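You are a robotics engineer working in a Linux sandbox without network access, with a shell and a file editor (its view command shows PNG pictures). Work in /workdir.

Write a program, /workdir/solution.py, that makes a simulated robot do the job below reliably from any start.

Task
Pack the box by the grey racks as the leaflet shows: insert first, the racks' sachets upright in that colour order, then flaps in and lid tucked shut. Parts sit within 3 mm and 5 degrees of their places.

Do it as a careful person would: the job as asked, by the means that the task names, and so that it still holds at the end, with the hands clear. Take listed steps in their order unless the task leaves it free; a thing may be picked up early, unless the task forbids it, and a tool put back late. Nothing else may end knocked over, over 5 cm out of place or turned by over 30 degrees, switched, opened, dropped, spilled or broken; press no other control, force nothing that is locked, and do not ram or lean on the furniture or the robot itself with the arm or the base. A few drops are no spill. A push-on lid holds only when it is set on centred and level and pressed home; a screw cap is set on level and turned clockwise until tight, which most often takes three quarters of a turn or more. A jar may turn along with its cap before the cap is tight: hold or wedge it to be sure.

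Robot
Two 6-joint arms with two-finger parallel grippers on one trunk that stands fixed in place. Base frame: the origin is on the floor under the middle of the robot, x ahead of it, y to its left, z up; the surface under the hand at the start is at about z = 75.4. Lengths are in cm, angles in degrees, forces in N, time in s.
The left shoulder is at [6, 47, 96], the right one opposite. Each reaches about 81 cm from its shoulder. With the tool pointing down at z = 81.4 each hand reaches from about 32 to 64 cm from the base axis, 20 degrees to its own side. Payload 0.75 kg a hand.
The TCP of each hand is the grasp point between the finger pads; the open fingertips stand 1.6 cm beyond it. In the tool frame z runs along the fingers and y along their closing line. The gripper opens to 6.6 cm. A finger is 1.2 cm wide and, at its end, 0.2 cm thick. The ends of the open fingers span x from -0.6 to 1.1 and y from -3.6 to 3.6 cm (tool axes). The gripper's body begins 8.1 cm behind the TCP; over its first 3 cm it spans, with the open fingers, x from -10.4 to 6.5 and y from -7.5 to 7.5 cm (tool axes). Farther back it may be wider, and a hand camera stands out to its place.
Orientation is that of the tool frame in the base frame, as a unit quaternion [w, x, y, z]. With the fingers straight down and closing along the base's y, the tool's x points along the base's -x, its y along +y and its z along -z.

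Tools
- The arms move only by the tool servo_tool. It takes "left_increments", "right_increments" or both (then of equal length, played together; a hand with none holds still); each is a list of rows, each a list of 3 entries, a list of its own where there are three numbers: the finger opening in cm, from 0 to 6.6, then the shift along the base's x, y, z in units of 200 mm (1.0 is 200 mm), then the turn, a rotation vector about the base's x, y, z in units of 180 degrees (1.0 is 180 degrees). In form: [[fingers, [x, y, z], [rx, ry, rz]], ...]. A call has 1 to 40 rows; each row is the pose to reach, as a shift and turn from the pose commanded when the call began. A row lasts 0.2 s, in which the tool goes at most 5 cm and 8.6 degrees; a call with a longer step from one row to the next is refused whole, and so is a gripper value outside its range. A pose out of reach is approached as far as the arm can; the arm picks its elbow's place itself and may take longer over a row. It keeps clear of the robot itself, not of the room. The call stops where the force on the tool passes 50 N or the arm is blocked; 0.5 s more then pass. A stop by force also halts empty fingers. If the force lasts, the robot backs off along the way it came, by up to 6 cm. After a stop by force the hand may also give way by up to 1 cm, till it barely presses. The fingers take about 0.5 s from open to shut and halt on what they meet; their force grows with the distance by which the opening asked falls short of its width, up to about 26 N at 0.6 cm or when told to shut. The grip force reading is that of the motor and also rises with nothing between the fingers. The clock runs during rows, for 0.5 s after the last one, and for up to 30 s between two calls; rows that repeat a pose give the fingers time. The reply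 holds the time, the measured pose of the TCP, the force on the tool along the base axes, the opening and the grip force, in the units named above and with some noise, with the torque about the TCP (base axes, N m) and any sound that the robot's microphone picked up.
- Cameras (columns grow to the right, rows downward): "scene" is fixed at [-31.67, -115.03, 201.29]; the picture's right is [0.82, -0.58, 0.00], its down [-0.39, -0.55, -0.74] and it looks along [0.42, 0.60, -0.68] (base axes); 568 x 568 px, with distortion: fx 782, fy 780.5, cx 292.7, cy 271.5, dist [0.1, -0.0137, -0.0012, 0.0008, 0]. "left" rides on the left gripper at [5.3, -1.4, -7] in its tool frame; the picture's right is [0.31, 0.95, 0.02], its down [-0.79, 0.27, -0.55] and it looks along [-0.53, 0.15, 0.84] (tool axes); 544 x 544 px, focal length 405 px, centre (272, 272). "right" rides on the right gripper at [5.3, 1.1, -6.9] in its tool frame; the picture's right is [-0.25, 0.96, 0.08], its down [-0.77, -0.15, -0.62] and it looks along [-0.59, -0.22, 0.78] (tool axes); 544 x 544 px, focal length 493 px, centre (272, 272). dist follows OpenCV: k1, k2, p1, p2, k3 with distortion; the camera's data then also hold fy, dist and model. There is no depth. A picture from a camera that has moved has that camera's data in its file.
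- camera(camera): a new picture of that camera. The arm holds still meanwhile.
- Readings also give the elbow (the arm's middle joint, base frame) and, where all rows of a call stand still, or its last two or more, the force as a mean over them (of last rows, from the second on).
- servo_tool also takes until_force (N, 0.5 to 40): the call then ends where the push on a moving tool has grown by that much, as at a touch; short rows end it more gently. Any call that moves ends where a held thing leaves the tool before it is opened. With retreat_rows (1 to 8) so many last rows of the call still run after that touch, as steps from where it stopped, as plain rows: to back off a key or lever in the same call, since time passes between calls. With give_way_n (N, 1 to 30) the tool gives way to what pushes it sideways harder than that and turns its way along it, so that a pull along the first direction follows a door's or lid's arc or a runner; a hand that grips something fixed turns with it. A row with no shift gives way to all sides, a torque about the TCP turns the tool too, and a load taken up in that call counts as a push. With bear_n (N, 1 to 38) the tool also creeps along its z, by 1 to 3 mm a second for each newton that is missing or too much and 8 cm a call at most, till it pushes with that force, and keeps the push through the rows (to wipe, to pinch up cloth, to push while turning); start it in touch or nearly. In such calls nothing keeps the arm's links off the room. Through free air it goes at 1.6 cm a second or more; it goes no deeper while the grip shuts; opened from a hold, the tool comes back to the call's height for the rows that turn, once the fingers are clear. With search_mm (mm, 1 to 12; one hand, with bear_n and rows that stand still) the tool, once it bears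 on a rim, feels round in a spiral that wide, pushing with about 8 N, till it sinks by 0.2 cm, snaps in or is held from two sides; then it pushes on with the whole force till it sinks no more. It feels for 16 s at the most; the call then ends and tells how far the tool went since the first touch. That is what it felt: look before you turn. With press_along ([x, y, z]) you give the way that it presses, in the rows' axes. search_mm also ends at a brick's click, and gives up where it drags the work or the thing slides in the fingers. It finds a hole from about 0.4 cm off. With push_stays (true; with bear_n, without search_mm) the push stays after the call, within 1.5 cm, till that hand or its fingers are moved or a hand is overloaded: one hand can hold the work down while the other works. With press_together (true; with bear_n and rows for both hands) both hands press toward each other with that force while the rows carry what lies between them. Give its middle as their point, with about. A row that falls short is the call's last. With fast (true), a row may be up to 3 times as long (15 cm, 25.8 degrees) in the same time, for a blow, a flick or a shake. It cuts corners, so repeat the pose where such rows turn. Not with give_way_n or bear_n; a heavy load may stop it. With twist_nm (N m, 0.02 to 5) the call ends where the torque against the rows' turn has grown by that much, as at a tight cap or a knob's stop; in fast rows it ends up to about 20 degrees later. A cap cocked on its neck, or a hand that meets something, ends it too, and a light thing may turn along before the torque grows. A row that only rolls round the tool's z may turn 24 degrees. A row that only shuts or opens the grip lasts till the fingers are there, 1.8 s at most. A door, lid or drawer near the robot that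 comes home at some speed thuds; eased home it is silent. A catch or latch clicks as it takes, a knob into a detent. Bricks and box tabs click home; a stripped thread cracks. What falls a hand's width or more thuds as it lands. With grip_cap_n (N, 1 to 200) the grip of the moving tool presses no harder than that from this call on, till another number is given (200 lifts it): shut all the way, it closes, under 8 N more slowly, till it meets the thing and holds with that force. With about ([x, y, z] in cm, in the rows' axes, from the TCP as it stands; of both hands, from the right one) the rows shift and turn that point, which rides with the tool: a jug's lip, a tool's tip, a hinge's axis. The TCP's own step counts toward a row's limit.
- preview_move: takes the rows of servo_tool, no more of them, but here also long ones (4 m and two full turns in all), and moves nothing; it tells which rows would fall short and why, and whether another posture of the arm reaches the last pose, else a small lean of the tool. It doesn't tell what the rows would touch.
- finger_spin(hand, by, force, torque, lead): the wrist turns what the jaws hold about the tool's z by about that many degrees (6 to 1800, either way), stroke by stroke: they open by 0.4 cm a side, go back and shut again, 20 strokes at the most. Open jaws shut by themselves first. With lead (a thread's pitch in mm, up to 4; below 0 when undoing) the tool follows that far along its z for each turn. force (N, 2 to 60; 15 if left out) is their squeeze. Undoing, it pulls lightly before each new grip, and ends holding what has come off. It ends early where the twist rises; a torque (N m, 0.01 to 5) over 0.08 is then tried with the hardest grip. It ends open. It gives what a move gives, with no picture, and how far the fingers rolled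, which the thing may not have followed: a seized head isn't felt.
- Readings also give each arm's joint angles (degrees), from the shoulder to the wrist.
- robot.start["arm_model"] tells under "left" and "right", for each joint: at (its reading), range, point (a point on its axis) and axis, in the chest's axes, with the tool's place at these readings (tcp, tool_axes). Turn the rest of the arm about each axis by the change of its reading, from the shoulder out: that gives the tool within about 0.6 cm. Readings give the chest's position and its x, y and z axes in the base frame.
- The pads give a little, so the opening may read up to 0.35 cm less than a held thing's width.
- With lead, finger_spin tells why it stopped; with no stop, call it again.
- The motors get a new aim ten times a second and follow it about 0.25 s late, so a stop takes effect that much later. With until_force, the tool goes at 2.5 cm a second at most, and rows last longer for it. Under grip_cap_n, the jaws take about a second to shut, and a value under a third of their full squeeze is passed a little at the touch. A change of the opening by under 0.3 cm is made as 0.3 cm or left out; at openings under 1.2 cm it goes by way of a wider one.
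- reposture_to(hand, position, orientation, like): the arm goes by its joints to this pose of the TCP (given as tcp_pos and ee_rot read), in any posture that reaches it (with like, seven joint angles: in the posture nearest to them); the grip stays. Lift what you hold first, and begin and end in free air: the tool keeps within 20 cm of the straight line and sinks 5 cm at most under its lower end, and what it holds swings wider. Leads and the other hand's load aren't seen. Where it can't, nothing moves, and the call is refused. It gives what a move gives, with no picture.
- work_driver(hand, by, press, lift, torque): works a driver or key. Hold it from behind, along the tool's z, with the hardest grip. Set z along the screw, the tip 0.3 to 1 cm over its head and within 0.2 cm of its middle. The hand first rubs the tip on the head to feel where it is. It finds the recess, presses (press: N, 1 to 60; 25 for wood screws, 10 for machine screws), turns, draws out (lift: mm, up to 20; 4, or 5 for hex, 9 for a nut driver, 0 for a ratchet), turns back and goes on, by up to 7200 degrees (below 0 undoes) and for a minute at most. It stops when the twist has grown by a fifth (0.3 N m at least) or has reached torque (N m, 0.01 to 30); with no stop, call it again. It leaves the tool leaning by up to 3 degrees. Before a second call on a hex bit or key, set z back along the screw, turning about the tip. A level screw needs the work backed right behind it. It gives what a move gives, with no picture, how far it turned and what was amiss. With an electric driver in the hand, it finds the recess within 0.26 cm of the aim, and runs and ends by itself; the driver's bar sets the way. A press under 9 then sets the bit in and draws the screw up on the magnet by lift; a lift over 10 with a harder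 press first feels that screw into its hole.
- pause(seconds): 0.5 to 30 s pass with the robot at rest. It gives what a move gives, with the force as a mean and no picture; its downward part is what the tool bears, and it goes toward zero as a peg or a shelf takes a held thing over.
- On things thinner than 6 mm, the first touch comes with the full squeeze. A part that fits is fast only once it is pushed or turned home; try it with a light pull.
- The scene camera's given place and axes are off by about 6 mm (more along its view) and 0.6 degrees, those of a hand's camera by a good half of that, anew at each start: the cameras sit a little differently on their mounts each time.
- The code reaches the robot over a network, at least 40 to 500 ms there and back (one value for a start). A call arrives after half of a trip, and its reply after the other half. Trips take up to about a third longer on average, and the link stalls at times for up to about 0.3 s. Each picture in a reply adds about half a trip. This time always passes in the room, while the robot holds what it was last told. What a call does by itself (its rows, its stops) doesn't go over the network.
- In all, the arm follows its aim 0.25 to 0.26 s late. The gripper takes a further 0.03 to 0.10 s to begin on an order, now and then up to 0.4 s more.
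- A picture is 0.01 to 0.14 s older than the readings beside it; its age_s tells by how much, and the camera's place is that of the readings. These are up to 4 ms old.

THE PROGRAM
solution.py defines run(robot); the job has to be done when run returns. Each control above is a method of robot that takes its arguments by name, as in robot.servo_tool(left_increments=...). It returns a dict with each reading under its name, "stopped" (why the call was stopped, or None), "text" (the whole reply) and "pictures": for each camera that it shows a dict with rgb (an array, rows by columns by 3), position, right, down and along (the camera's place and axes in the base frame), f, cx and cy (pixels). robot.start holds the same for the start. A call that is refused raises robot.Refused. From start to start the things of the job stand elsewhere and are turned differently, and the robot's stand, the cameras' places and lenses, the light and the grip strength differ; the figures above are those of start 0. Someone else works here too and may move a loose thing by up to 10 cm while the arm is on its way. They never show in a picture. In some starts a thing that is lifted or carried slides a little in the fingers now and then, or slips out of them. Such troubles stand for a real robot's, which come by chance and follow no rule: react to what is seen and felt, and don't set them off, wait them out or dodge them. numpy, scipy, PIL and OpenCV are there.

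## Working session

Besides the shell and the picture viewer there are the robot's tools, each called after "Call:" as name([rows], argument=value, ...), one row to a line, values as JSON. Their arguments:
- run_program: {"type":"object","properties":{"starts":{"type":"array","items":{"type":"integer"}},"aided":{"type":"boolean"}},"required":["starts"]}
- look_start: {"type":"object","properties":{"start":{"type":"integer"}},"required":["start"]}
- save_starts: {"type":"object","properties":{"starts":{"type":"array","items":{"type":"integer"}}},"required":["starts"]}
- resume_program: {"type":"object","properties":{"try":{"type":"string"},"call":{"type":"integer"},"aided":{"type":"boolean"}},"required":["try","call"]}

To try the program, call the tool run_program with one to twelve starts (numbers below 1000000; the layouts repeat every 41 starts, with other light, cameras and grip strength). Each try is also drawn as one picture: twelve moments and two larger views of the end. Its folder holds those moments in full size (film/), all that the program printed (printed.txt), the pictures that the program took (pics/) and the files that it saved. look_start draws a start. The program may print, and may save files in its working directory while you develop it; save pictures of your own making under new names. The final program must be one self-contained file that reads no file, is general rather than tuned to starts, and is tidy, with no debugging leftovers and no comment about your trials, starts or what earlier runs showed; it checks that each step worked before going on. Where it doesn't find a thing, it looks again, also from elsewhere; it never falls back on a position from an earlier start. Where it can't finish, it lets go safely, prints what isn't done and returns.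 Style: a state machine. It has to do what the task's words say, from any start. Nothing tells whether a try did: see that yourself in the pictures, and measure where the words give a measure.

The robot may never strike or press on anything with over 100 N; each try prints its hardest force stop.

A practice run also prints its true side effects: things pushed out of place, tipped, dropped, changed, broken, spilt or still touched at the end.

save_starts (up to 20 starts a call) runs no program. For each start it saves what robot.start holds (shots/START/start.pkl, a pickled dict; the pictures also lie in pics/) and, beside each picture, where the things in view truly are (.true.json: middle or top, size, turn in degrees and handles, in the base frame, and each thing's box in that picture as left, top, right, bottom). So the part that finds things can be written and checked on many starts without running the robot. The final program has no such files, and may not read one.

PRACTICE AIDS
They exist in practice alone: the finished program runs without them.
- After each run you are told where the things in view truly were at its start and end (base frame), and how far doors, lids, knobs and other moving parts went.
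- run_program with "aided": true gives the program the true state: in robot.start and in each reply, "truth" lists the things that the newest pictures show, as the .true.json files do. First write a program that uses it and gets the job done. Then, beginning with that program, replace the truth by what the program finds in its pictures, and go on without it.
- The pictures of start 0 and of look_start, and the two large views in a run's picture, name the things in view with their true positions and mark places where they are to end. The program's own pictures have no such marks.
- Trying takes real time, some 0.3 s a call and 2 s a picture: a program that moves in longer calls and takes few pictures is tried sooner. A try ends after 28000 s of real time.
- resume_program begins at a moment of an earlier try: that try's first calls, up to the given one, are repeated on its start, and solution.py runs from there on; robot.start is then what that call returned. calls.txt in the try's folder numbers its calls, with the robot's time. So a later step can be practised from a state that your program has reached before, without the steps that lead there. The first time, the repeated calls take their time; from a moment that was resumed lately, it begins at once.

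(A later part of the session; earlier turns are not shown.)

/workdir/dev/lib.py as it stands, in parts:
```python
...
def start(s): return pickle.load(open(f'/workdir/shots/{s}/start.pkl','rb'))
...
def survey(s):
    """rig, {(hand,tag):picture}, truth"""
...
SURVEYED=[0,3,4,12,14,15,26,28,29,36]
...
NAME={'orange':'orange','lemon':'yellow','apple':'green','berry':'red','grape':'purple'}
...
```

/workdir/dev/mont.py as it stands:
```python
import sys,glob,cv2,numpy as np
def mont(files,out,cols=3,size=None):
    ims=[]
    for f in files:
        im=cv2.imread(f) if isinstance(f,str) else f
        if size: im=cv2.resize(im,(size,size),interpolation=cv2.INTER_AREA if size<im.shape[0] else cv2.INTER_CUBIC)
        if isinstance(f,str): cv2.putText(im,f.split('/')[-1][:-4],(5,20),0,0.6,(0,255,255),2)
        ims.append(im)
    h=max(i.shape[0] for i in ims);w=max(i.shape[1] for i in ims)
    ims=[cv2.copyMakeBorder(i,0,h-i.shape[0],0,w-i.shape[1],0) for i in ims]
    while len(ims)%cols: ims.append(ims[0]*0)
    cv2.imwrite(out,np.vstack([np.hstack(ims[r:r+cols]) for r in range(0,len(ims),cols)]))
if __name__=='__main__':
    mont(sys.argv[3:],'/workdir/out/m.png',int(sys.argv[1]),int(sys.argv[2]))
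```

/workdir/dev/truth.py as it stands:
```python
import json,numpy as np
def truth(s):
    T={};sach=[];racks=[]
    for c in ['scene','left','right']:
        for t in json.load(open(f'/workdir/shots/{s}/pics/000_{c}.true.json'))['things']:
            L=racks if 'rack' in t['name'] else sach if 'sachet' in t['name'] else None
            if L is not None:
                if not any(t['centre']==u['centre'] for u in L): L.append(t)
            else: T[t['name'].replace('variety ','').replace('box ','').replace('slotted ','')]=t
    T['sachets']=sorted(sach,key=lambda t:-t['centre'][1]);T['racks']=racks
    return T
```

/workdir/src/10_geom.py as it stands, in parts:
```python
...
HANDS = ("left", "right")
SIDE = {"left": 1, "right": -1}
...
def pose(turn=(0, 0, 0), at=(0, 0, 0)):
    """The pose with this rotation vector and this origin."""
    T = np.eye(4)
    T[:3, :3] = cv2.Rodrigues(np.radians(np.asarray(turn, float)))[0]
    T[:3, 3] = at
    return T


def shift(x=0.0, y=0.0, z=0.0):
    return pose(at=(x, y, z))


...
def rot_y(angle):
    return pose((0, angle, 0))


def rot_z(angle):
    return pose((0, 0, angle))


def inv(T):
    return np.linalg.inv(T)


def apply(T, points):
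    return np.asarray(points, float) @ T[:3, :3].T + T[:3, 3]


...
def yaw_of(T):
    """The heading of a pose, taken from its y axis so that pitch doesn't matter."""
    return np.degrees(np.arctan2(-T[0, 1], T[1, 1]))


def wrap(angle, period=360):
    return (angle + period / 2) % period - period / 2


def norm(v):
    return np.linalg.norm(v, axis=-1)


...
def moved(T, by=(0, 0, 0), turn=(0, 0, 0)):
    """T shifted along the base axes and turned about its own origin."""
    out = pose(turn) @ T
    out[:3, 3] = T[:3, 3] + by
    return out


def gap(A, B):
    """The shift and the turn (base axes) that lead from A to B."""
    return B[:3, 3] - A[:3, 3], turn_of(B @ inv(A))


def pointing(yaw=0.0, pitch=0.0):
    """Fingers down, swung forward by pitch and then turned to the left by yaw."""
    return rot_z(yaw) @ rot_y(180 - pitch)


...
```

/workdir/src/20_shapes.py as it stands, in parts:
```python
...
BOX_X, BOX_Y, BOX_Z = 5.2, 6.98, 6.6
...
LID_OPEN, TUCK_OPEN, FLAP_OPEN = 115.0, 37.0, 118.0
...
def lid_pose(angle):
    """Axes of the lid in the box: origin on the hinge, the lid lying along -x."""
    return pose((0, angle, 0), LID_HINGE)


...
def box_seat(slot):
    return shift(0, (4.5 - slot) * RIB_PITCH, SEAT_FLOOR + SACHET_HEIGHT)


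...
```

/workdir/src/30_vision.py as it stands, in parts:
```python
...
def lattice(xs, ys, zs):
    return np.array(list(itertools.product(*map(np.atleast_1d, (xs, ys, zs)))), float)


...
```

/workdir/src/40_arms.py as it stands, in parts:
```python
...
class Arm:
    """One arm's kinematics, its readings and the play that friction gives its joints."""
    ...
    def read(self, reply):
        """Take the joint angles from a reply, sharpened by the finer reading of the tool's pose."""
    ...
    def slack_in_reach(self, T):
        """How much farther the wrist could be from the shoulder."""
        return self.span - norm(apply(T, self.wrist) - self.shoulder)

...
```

View /workdir/out/m.png

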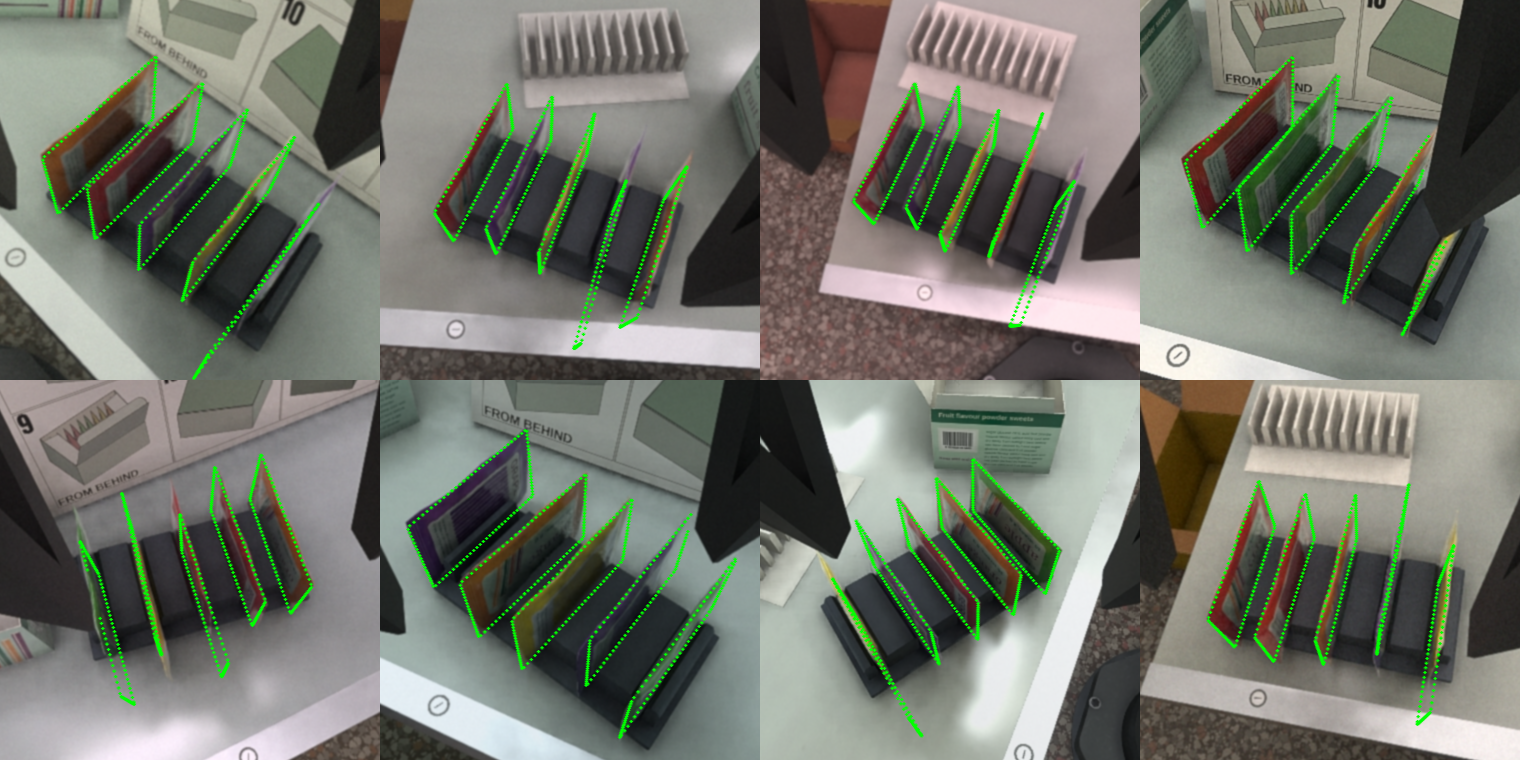

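```bash
cd /workdir && sed -i 's/^HUES = .*/HUES = {"red": 1, "orange": 23, "yellow": 48, "green": 105, "purple": -78}/' src/20_shapes.py && cat > src/50_plan.py <<'EOF'


# ---------------------------------------------------------------- keeping clear
# What moves is a set of balls (x, y, z, radius); what stands is a list of rounded blocks.

FINGER_BALLS = np.array([[0.27, 0.2, 1.2, 0.5], [0.1, 0.5, 0, 0.9], [0, 0.9, -1.8, 1.5], [0, 1.5, -4.5, 2.2]])
BODY_BALLS = np.array([[0, 5.5, -9.5, 2.4], [0, -5.5, -9.5, 2.4], [0, 2, -9.3, 2.8], [0, -2, -9.3, 2.8],
                       [5.8, 0, -8.2, 2.9], [0, 0, -13.5, 4], [0, 0, -19, 4.5], [-5, 0, -12, 2.8], [-8.2, 0, -10.8, 3.1]])
PITCHES = (20, 25, 30, 35, 40, 45, 50)
SACHET_BITE, RIB_BITE = 1.25, 0.9
SACHET_HOVER, SACHET_CARRY = 7.2, 10.3


def block(T, low, high, radius=0.0):
    return inv(T @ shift(*np.add(low, high) / 2)), np.subtract(high, low) / 2, radius


def placed(T, balls):
    return np.column_stack([apply(T, balls[:, :3]), balls[:, 3]])


def balls_at(points, radius=0.0):
    return np.insert(points, 3, radius, axis=1)


def hand_balls(opening):
    fingers = FINGER_BALLS + [0, opening / 2, 0, 0]
    return np.vstack([BODY_BALLS, fingers, fingers * [1, -1, 1, 1]])


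def clearance(balls, blocks):
    """The least distance from the balls to the blocks; leading axes of balls stand for separate cases."""
    least = np.full(balls.shape[:-2], np.inf)
    for to_block, half, radius in blocks:
        out = np.abs(apply(to_block, balls[..., :3])) - half
        distance = norm(np.maximum(out, 0)) + np.minimum(out.max(-1), 0) - radius
        least = np.minimum(least, (distance - balls[..., 3]).min(-1))
    return least


def lack(value, wanted):
    return np.maximum(wanted - value, 0) ** 2


def scaled(T, scale):
    return moved(T, (scale - 1) * T[:3, 3])


def tips_at(T, yaw, pitch, depth=0.0):
    """The tool pose that puts the middle of the fingertips this far below T's origin."""
    return T @ shift(z=-depth) @ pointing(yaw, pitch) @ shift(-0.27, 0, -1.6)


def between(A, B, step=1.5):
    by, turn = gap(A, B)
    count = int(max(norm(by) / step, norm(turn) / (5 * step))) + 1
    return [moved(A, part * by, part * turn) for part in np.arange(1, count + 1) / count]


def along(poses, step=1.5):
    return [T for A, B in zip(poses, poses[1:]) for T in between(A, B, step)]


def lid_block(box, scale, angle=LID_OPEN):
    return block(box @ scaled(lid_pose(angle), scale), scale * np.array([-11.8, -7, -0.8]), scale * np.array([0, 7, 0.1]))


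def box_balls(scale):
    rim = np.vstack([lattice([-BOX_X, BOX_X], np.linspace(-7, 7, 7), 2), lattice(np.linspace(-4, 4.5, 5), [-7, 7], 2),
                     lattice(np.linspace(-4, 4.5, 5), [-8.2, 8.2], 8.7)])
    lid = apply(lid_pose(LID_OPEN), lattice([-4, -7, -10.2], np.linspace(-7, 7, 5), 0))
    return balls_at(scale * np.vstack([rim, lid]))


def wall_grip(box, scale, hand):
    """The tool pose that pinches the box's front wall."""
    return tips_at(box @ shift(-5.15 * scale, SIDE[hand], BOX_Z * scale), -90 * SIDE[hand], 20, 2.0)


class Planner:
    """Chooses where the box should stand, how it gets there and how steeply each part is held."""

    def __init__(self, arms, scale, leaflet, standing, front):
        self.arms, self.scale, self.leaflet, self.front = arms, scale, leaflet, front
        self.standing = standing + [leaflet]

    def strain(self, hand, poses, blocks):
        """How badly these tool poses lack reach or room."""
        reach = min(self.arms[hand].slack_in_reach(T) for T in poses)
        room = clearance(np.vstack([placed(T, BODY_BALLS) for T in poses]), blocks)
        return 3 * lack(reach, 2.5) + 100 * lack(reach, 0.8) + 2 * lack(room, 2.0)

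    def pitch_for(self, hand, source, target, box):
        """The best pitch for taking a part from source to target, and its cost."""
        blocks = [self.leaflet, lid_block(box, self.scale)]
        costs = [self.strain(hand, [tips_at(T, 0, pitch, depth) for T in (source, target) for depth in (1, -9)], blocks)
                 + ((pitch - 20) / 18) ** 2 for pitch in PITCHES]
        return PITCHES[np.argmin(costs)], min(costs)

    def slide(self, box, goal):
        """The hand and the poses by which the box is best slid to the goal, and the cost."""
        by, turn = gap(box, goal)
        outline, options = box_balls(self.scale), []
        wanted = min(1.5, clearance(placed(box, outline), self.standing))
        for x, y, part in itertools.product((0.5, 0, 1), (0.5, 0, 1), (0.5, 0, 1)):
            route = [box, moved(box, by * [x, y, 0], part * turn), goal]
            way = along(route, 2)
            room = clearance(np.array([placed(T, outline) for T in way]), self.standing).min()
            options.append((3 * lack(room, wanted) + 0.02 * len(way), route, way))
            if room >= wanted:
                break
        cost, route, way = min(options, key=lambda option: option[0])
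        strain, _, hand = min((self.strain(hand, [wall_grip(T, self.scale, hand) for T in [box @ shift(z=5)] + way],
                                           [self.leaflet]), -SIDE[hand] * box[1, 3], hand) for hand in HANDS)
        return hand, route[1:], cost + strain

    def work_cost(self, box, moves):
        """How awkward the job is with the box here; moves lists (hand, source, target in the box)."""
        costs = [self.pitch_for(hand, source, box @ target, box)[1] for hand, source, target in moves]
        closing = [tips_at(box @ shift(9, 5, 14), -75, 35), tips_at(box @ shift(-2, 0, 7), -90, 20)]
        return max(costs, default=0) + 0.1 * sum(costs) + 0.3 * self.strain("left", closing, [self.leaflet])

    def standing_cost(self, outlines):
        return (2 * lack(clearance(outlines, self.standing), 1.8) + 0.2 * lack(clearance(outlines, [self.leaflet]), 4)
                + 0.5 * lack(outlines[..., 0].min(-1), self.front))

    def place_for(self, box, moves):
        """The hand and the route that bring the box to a good place, or None if it may stay."""
        spots, rough = lattice(np.arange(28, 58), np.arange(-16, 25), box[2, 3]), []
        for yaw in range(-60, 76, 5):
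            cost = self.standing_cost(placed(rot_z(yaw), box_balls(self.scale)) + balls_at(spots)[:, None])
            cost += (yaw / 35) ** 2 + 0.03 * norm(spots - box[:3, 3])
            slacks = [self.arms[hand].span - norm(spots - self.arms[hand].shoulder + apply(
                tips_at(rot_z(yaw) @ target, 0, 35, -9), self.arms[hand].wrist)) for hand, _, target in moves]
            guess = cost + 0.4 * lack(np.min(slacks, axis=0), 4.5)
            rough += [(guess[i], cost[i], pose((0, 0, yaw), spots[i])) for i in np.argsort(guess)[[0, 1, 3, 6, 10, 16, 25]]]
        least = self.standing_cost(placed(box, box_balls(self.scale))) + (yaw_of(box) / 35) ** 2
        least, best = least + self.work_cost(box, moves) - 1.0, None
        for _, cost, goal in sorted(rough, key=lambda item: item[0])[:70]:
            if cost < least:
                cost += self.work_cost(goal, moves)
            if cost < least:
                hand, route, more = self.slide(box, goal)
                if cost + more < least:
                    least, best = cost + more, (hand, route)
        return best
EOF
cat > dev/plantest.py <<'EOF'
exec(open('/workdir/dev/lib.py').read())
from multiprocessing import Pool
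import time
ORDER=['orange','yellow','green','red','purple']
def one(s):
    t0=time.time();T=truth(s);S=T['sachets']
    if len(S)<10: return None
    st=start(s);arms={h:Arm(st,h) for h in HANDS};b=T['box'];k=b['size'][0]/14;z=b['centre'][2]-3.3*k
    B=pose((0,0,b['yaw']+90),b['centre'][:2]+[z]);I=pose((0,0,wrap(T['insert']['yaw']+90+20,180)-20),T['insert']['centre'][:2]+[z])
    stand=[block(I,[-5,-6.8,0],[5,6.8,12])];moves=[('left',I@shift(z=2.7),shift(z=2.8))];used=set();R=[]
    for h,g in zip(HANDS,(S[:5],S[5:])):
        c=np.array([t['centre'] for t in g]);d=np.median(-np.diff(c,axis=0),0);Rk=pose((0,0,np.degrees(np.arctan2(-d[0],d[1]))),[*c.mean(0)[:2],z]);R.append(Rk)
        l=apply(inv(Rk),c);stand.append(block(Rk,[l[:,0].min()-4.7,-7.8*k,0],[l[:,0].max()+4.7,7.8*k,16]))
        for t,p in zip(g,l):
            slot=2*ORDER.index(NAME[t['name'].split()[0]]);slot+=slot in used;used.add(slot)
            moves.append((h,Rk@shift(p[0],p[1],6.7*k),scaled(box_seat(slot),k)))
    lf=T.get('leaflet') or (survey(s)[2]['leaflet'] if s in SURVEYED else None)
    Lf,kl=(pose((0,0,lf['yaw']+90),lf['centre'][:2]+[z])@shift(-lf['size'][1]/2),lf['size'][0]/42.4) if lf else (shift(*(R[1][:3,3]+[9,-11,0])),1)
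    leaf=block(Lf@rot_y(15),[0,-21.2*kl,0],[4,21.2*kl,30.6*kl])
    P=Planner(arms,k,leaf,stand,min(r[0,3] for r in R)-4)
    r=P.place_for(B,moves);G=r[1][-1] if r else B
    pc=[P.pitch_for(h,a,G@t,G) for h,a,t in moves]
    sl=min(arms[h].slack_in_reach(tips_at(G@t,0,p[0],-9)) for (h,a,t),p in zip(moves,pc))
    return '%d (%.0f %.0f %.0f)>(%.0f %.0f %.0f) %s p%d c%.1f sl%.1f room%.1f slide%.1f'%(s,*B[:2,3],yaw_of(B),*G[:2,3],yaw_of(G),r and r[0][0],max(p[0] for p in pc),max(p[1] for p in pc),sl,clearance(placed(G,box_balls(k)),P.standing),P.slide(B,G)[2] if r else 0)
print(*filter(None,Pool(2).map(one,range(40))),sep='\n')
EOF
time OMP_NUM_THREADS=1 python3 dev/plantest.py
```

```text
0 (42 -5 -6)>(36 0 -5) r p25 c0.2 sl2.3 room2.6 slide0.1
1 (46 1 -13)>(40 -1 -0) l p25 c0.1 sl2.5 room4.8 slide0.1
2 (44 -3 -0)>(37 -2 -10) r p25 c0.1 sl2.7 room1.4 slide0.1
3 (47 8 16)>(41 10 45) l p35 c0.7 sl2.3 room1.6 slide0.1
4 (51 3 24)>(48 2 5) l p50 c2.8 sl2.3 room2.4 slide0.0
5 (39 9 -13)>(40 5 20) l p35 c0.7 sl2.4 room2.0 slide0.1
6 (49 2 13)>(40 0 -0) l p40 c1.2 sl2.2 room2.5 slide0.1
7 (46 1 -29)>(37 0 -0) l p25 c0.1 sl2.7 room4.0 slide0.1
8 (43 -3 -11)>(42 -1 -5) r p25 c0.1 sl2.8 room3.0 slide0.0
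9 (44 9 -34)>(36 3 10) l p25 c0.1 sl2.5 room2.7 slide0.1
10 (47 -2 -14)>(40 -4 -15) r p35 c0.7 sl2.6 room1.7 slide0.3
11 (44 4 25)>(40 0 -0) l p30 c0.3 sl2.7 room5.7 slide0.1
12 (50 10 -7)>(44 11 35) l p45 c2.7 sl2.0 room1.2 slide0.1
13 (54 7 -28)>(45 8 25) l p45 c2.1 sl2.2 room1.9 slide0.1
14 (38 -1 95)>(34 -3 -10) r p30 c0.3 sl2.8 room2.6 slide1.5
15 (49 -7 -22)>(41 -8 -10) r p50 c4.8 sl1.7 room0.3 slide8.6
16 (54 8 -7)>(43 5 15) l p40 c1.3 sl2.3 room1.3 slide0.1
18 (47 1 74)>(44 0 -0) l p40 c1.2 sl2.9 room3.4 slide1.6
19 (43 2 -36)>(43 3 10) l p40 c1.2 sl2.7 room2.6 slide0.1
20 (48 2 -9)>(36 1 -0) l p25 c0.1 sl2.4 room3.3 slide0.1
21 (54 -5 5)>(41 -2 -5) r p35 c0.7 sl2.3 room2.0 slide0.3
22 (46 5 -13)>(40 2 10) l p30 c0.3 sl2.5 room2.6 slide0.1
23 (50 -0 3)>(38 0 -5) r p30 c0.3 sl2.4 room1.9 slide0.2
25 (40 1 -3)>(37 0 -0) l p25 c0.1 sl2.8 room3.0 slide0.0
26 (46 -2 13)>(42 -2 -10) r p35 c0.7 sl2.5 room1.9 slide0.1
28 (42 6 44)>(33 3 5) l p25 c0.1 sl2.6 room3.7 slide0.1
29 (43 2 -32)>(38 2 10) l p25 c0.1 sl2.5 room1.9 slide0.1
30 (48 -3 13)>(43 -3 -10) r p30 c0.3 sl2.3 room2.2 slide0.1
31 (38 4 -19)>(35 2 5) l p25 c0.1 sl2.7 room2.6 slide0.1
32 (45 -2 -16)>(40 0 -0) r p30 c0.3 sl2.7 room4.1 slide0.1
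33 (50 11 12)>(42 6 25) l p35 c0.7 sl2.4 room1.9 slide0.1
34 (44 -3 4)>(43 -1 -0) r p40 c1.5 sl2.2 room1.6 slide0.0
35 (48 -4 11)>(40 -4 -15) r p35 c1.1 sl2.1 room1.9 slide0.4
36 (52 -1 10)>(45 -1 -0) r p45 c2.3 sl2.1 room2.5 slide0.1
37 (50 2 -27)>(38 -4 -15) l p30 c0.3 sl2.7 room2.5 slide0.2
38 (45 5 73)>(41 6 20) l p30 c0.4 sl2.4 room1.3 slide0.5
39 (44 11 -2)>(40 10 40) l p35 c0.7 sl2.5 room1.1 slide0.1
real	0m22.652s
user	0m42.187s
sys	0m0.829s
```

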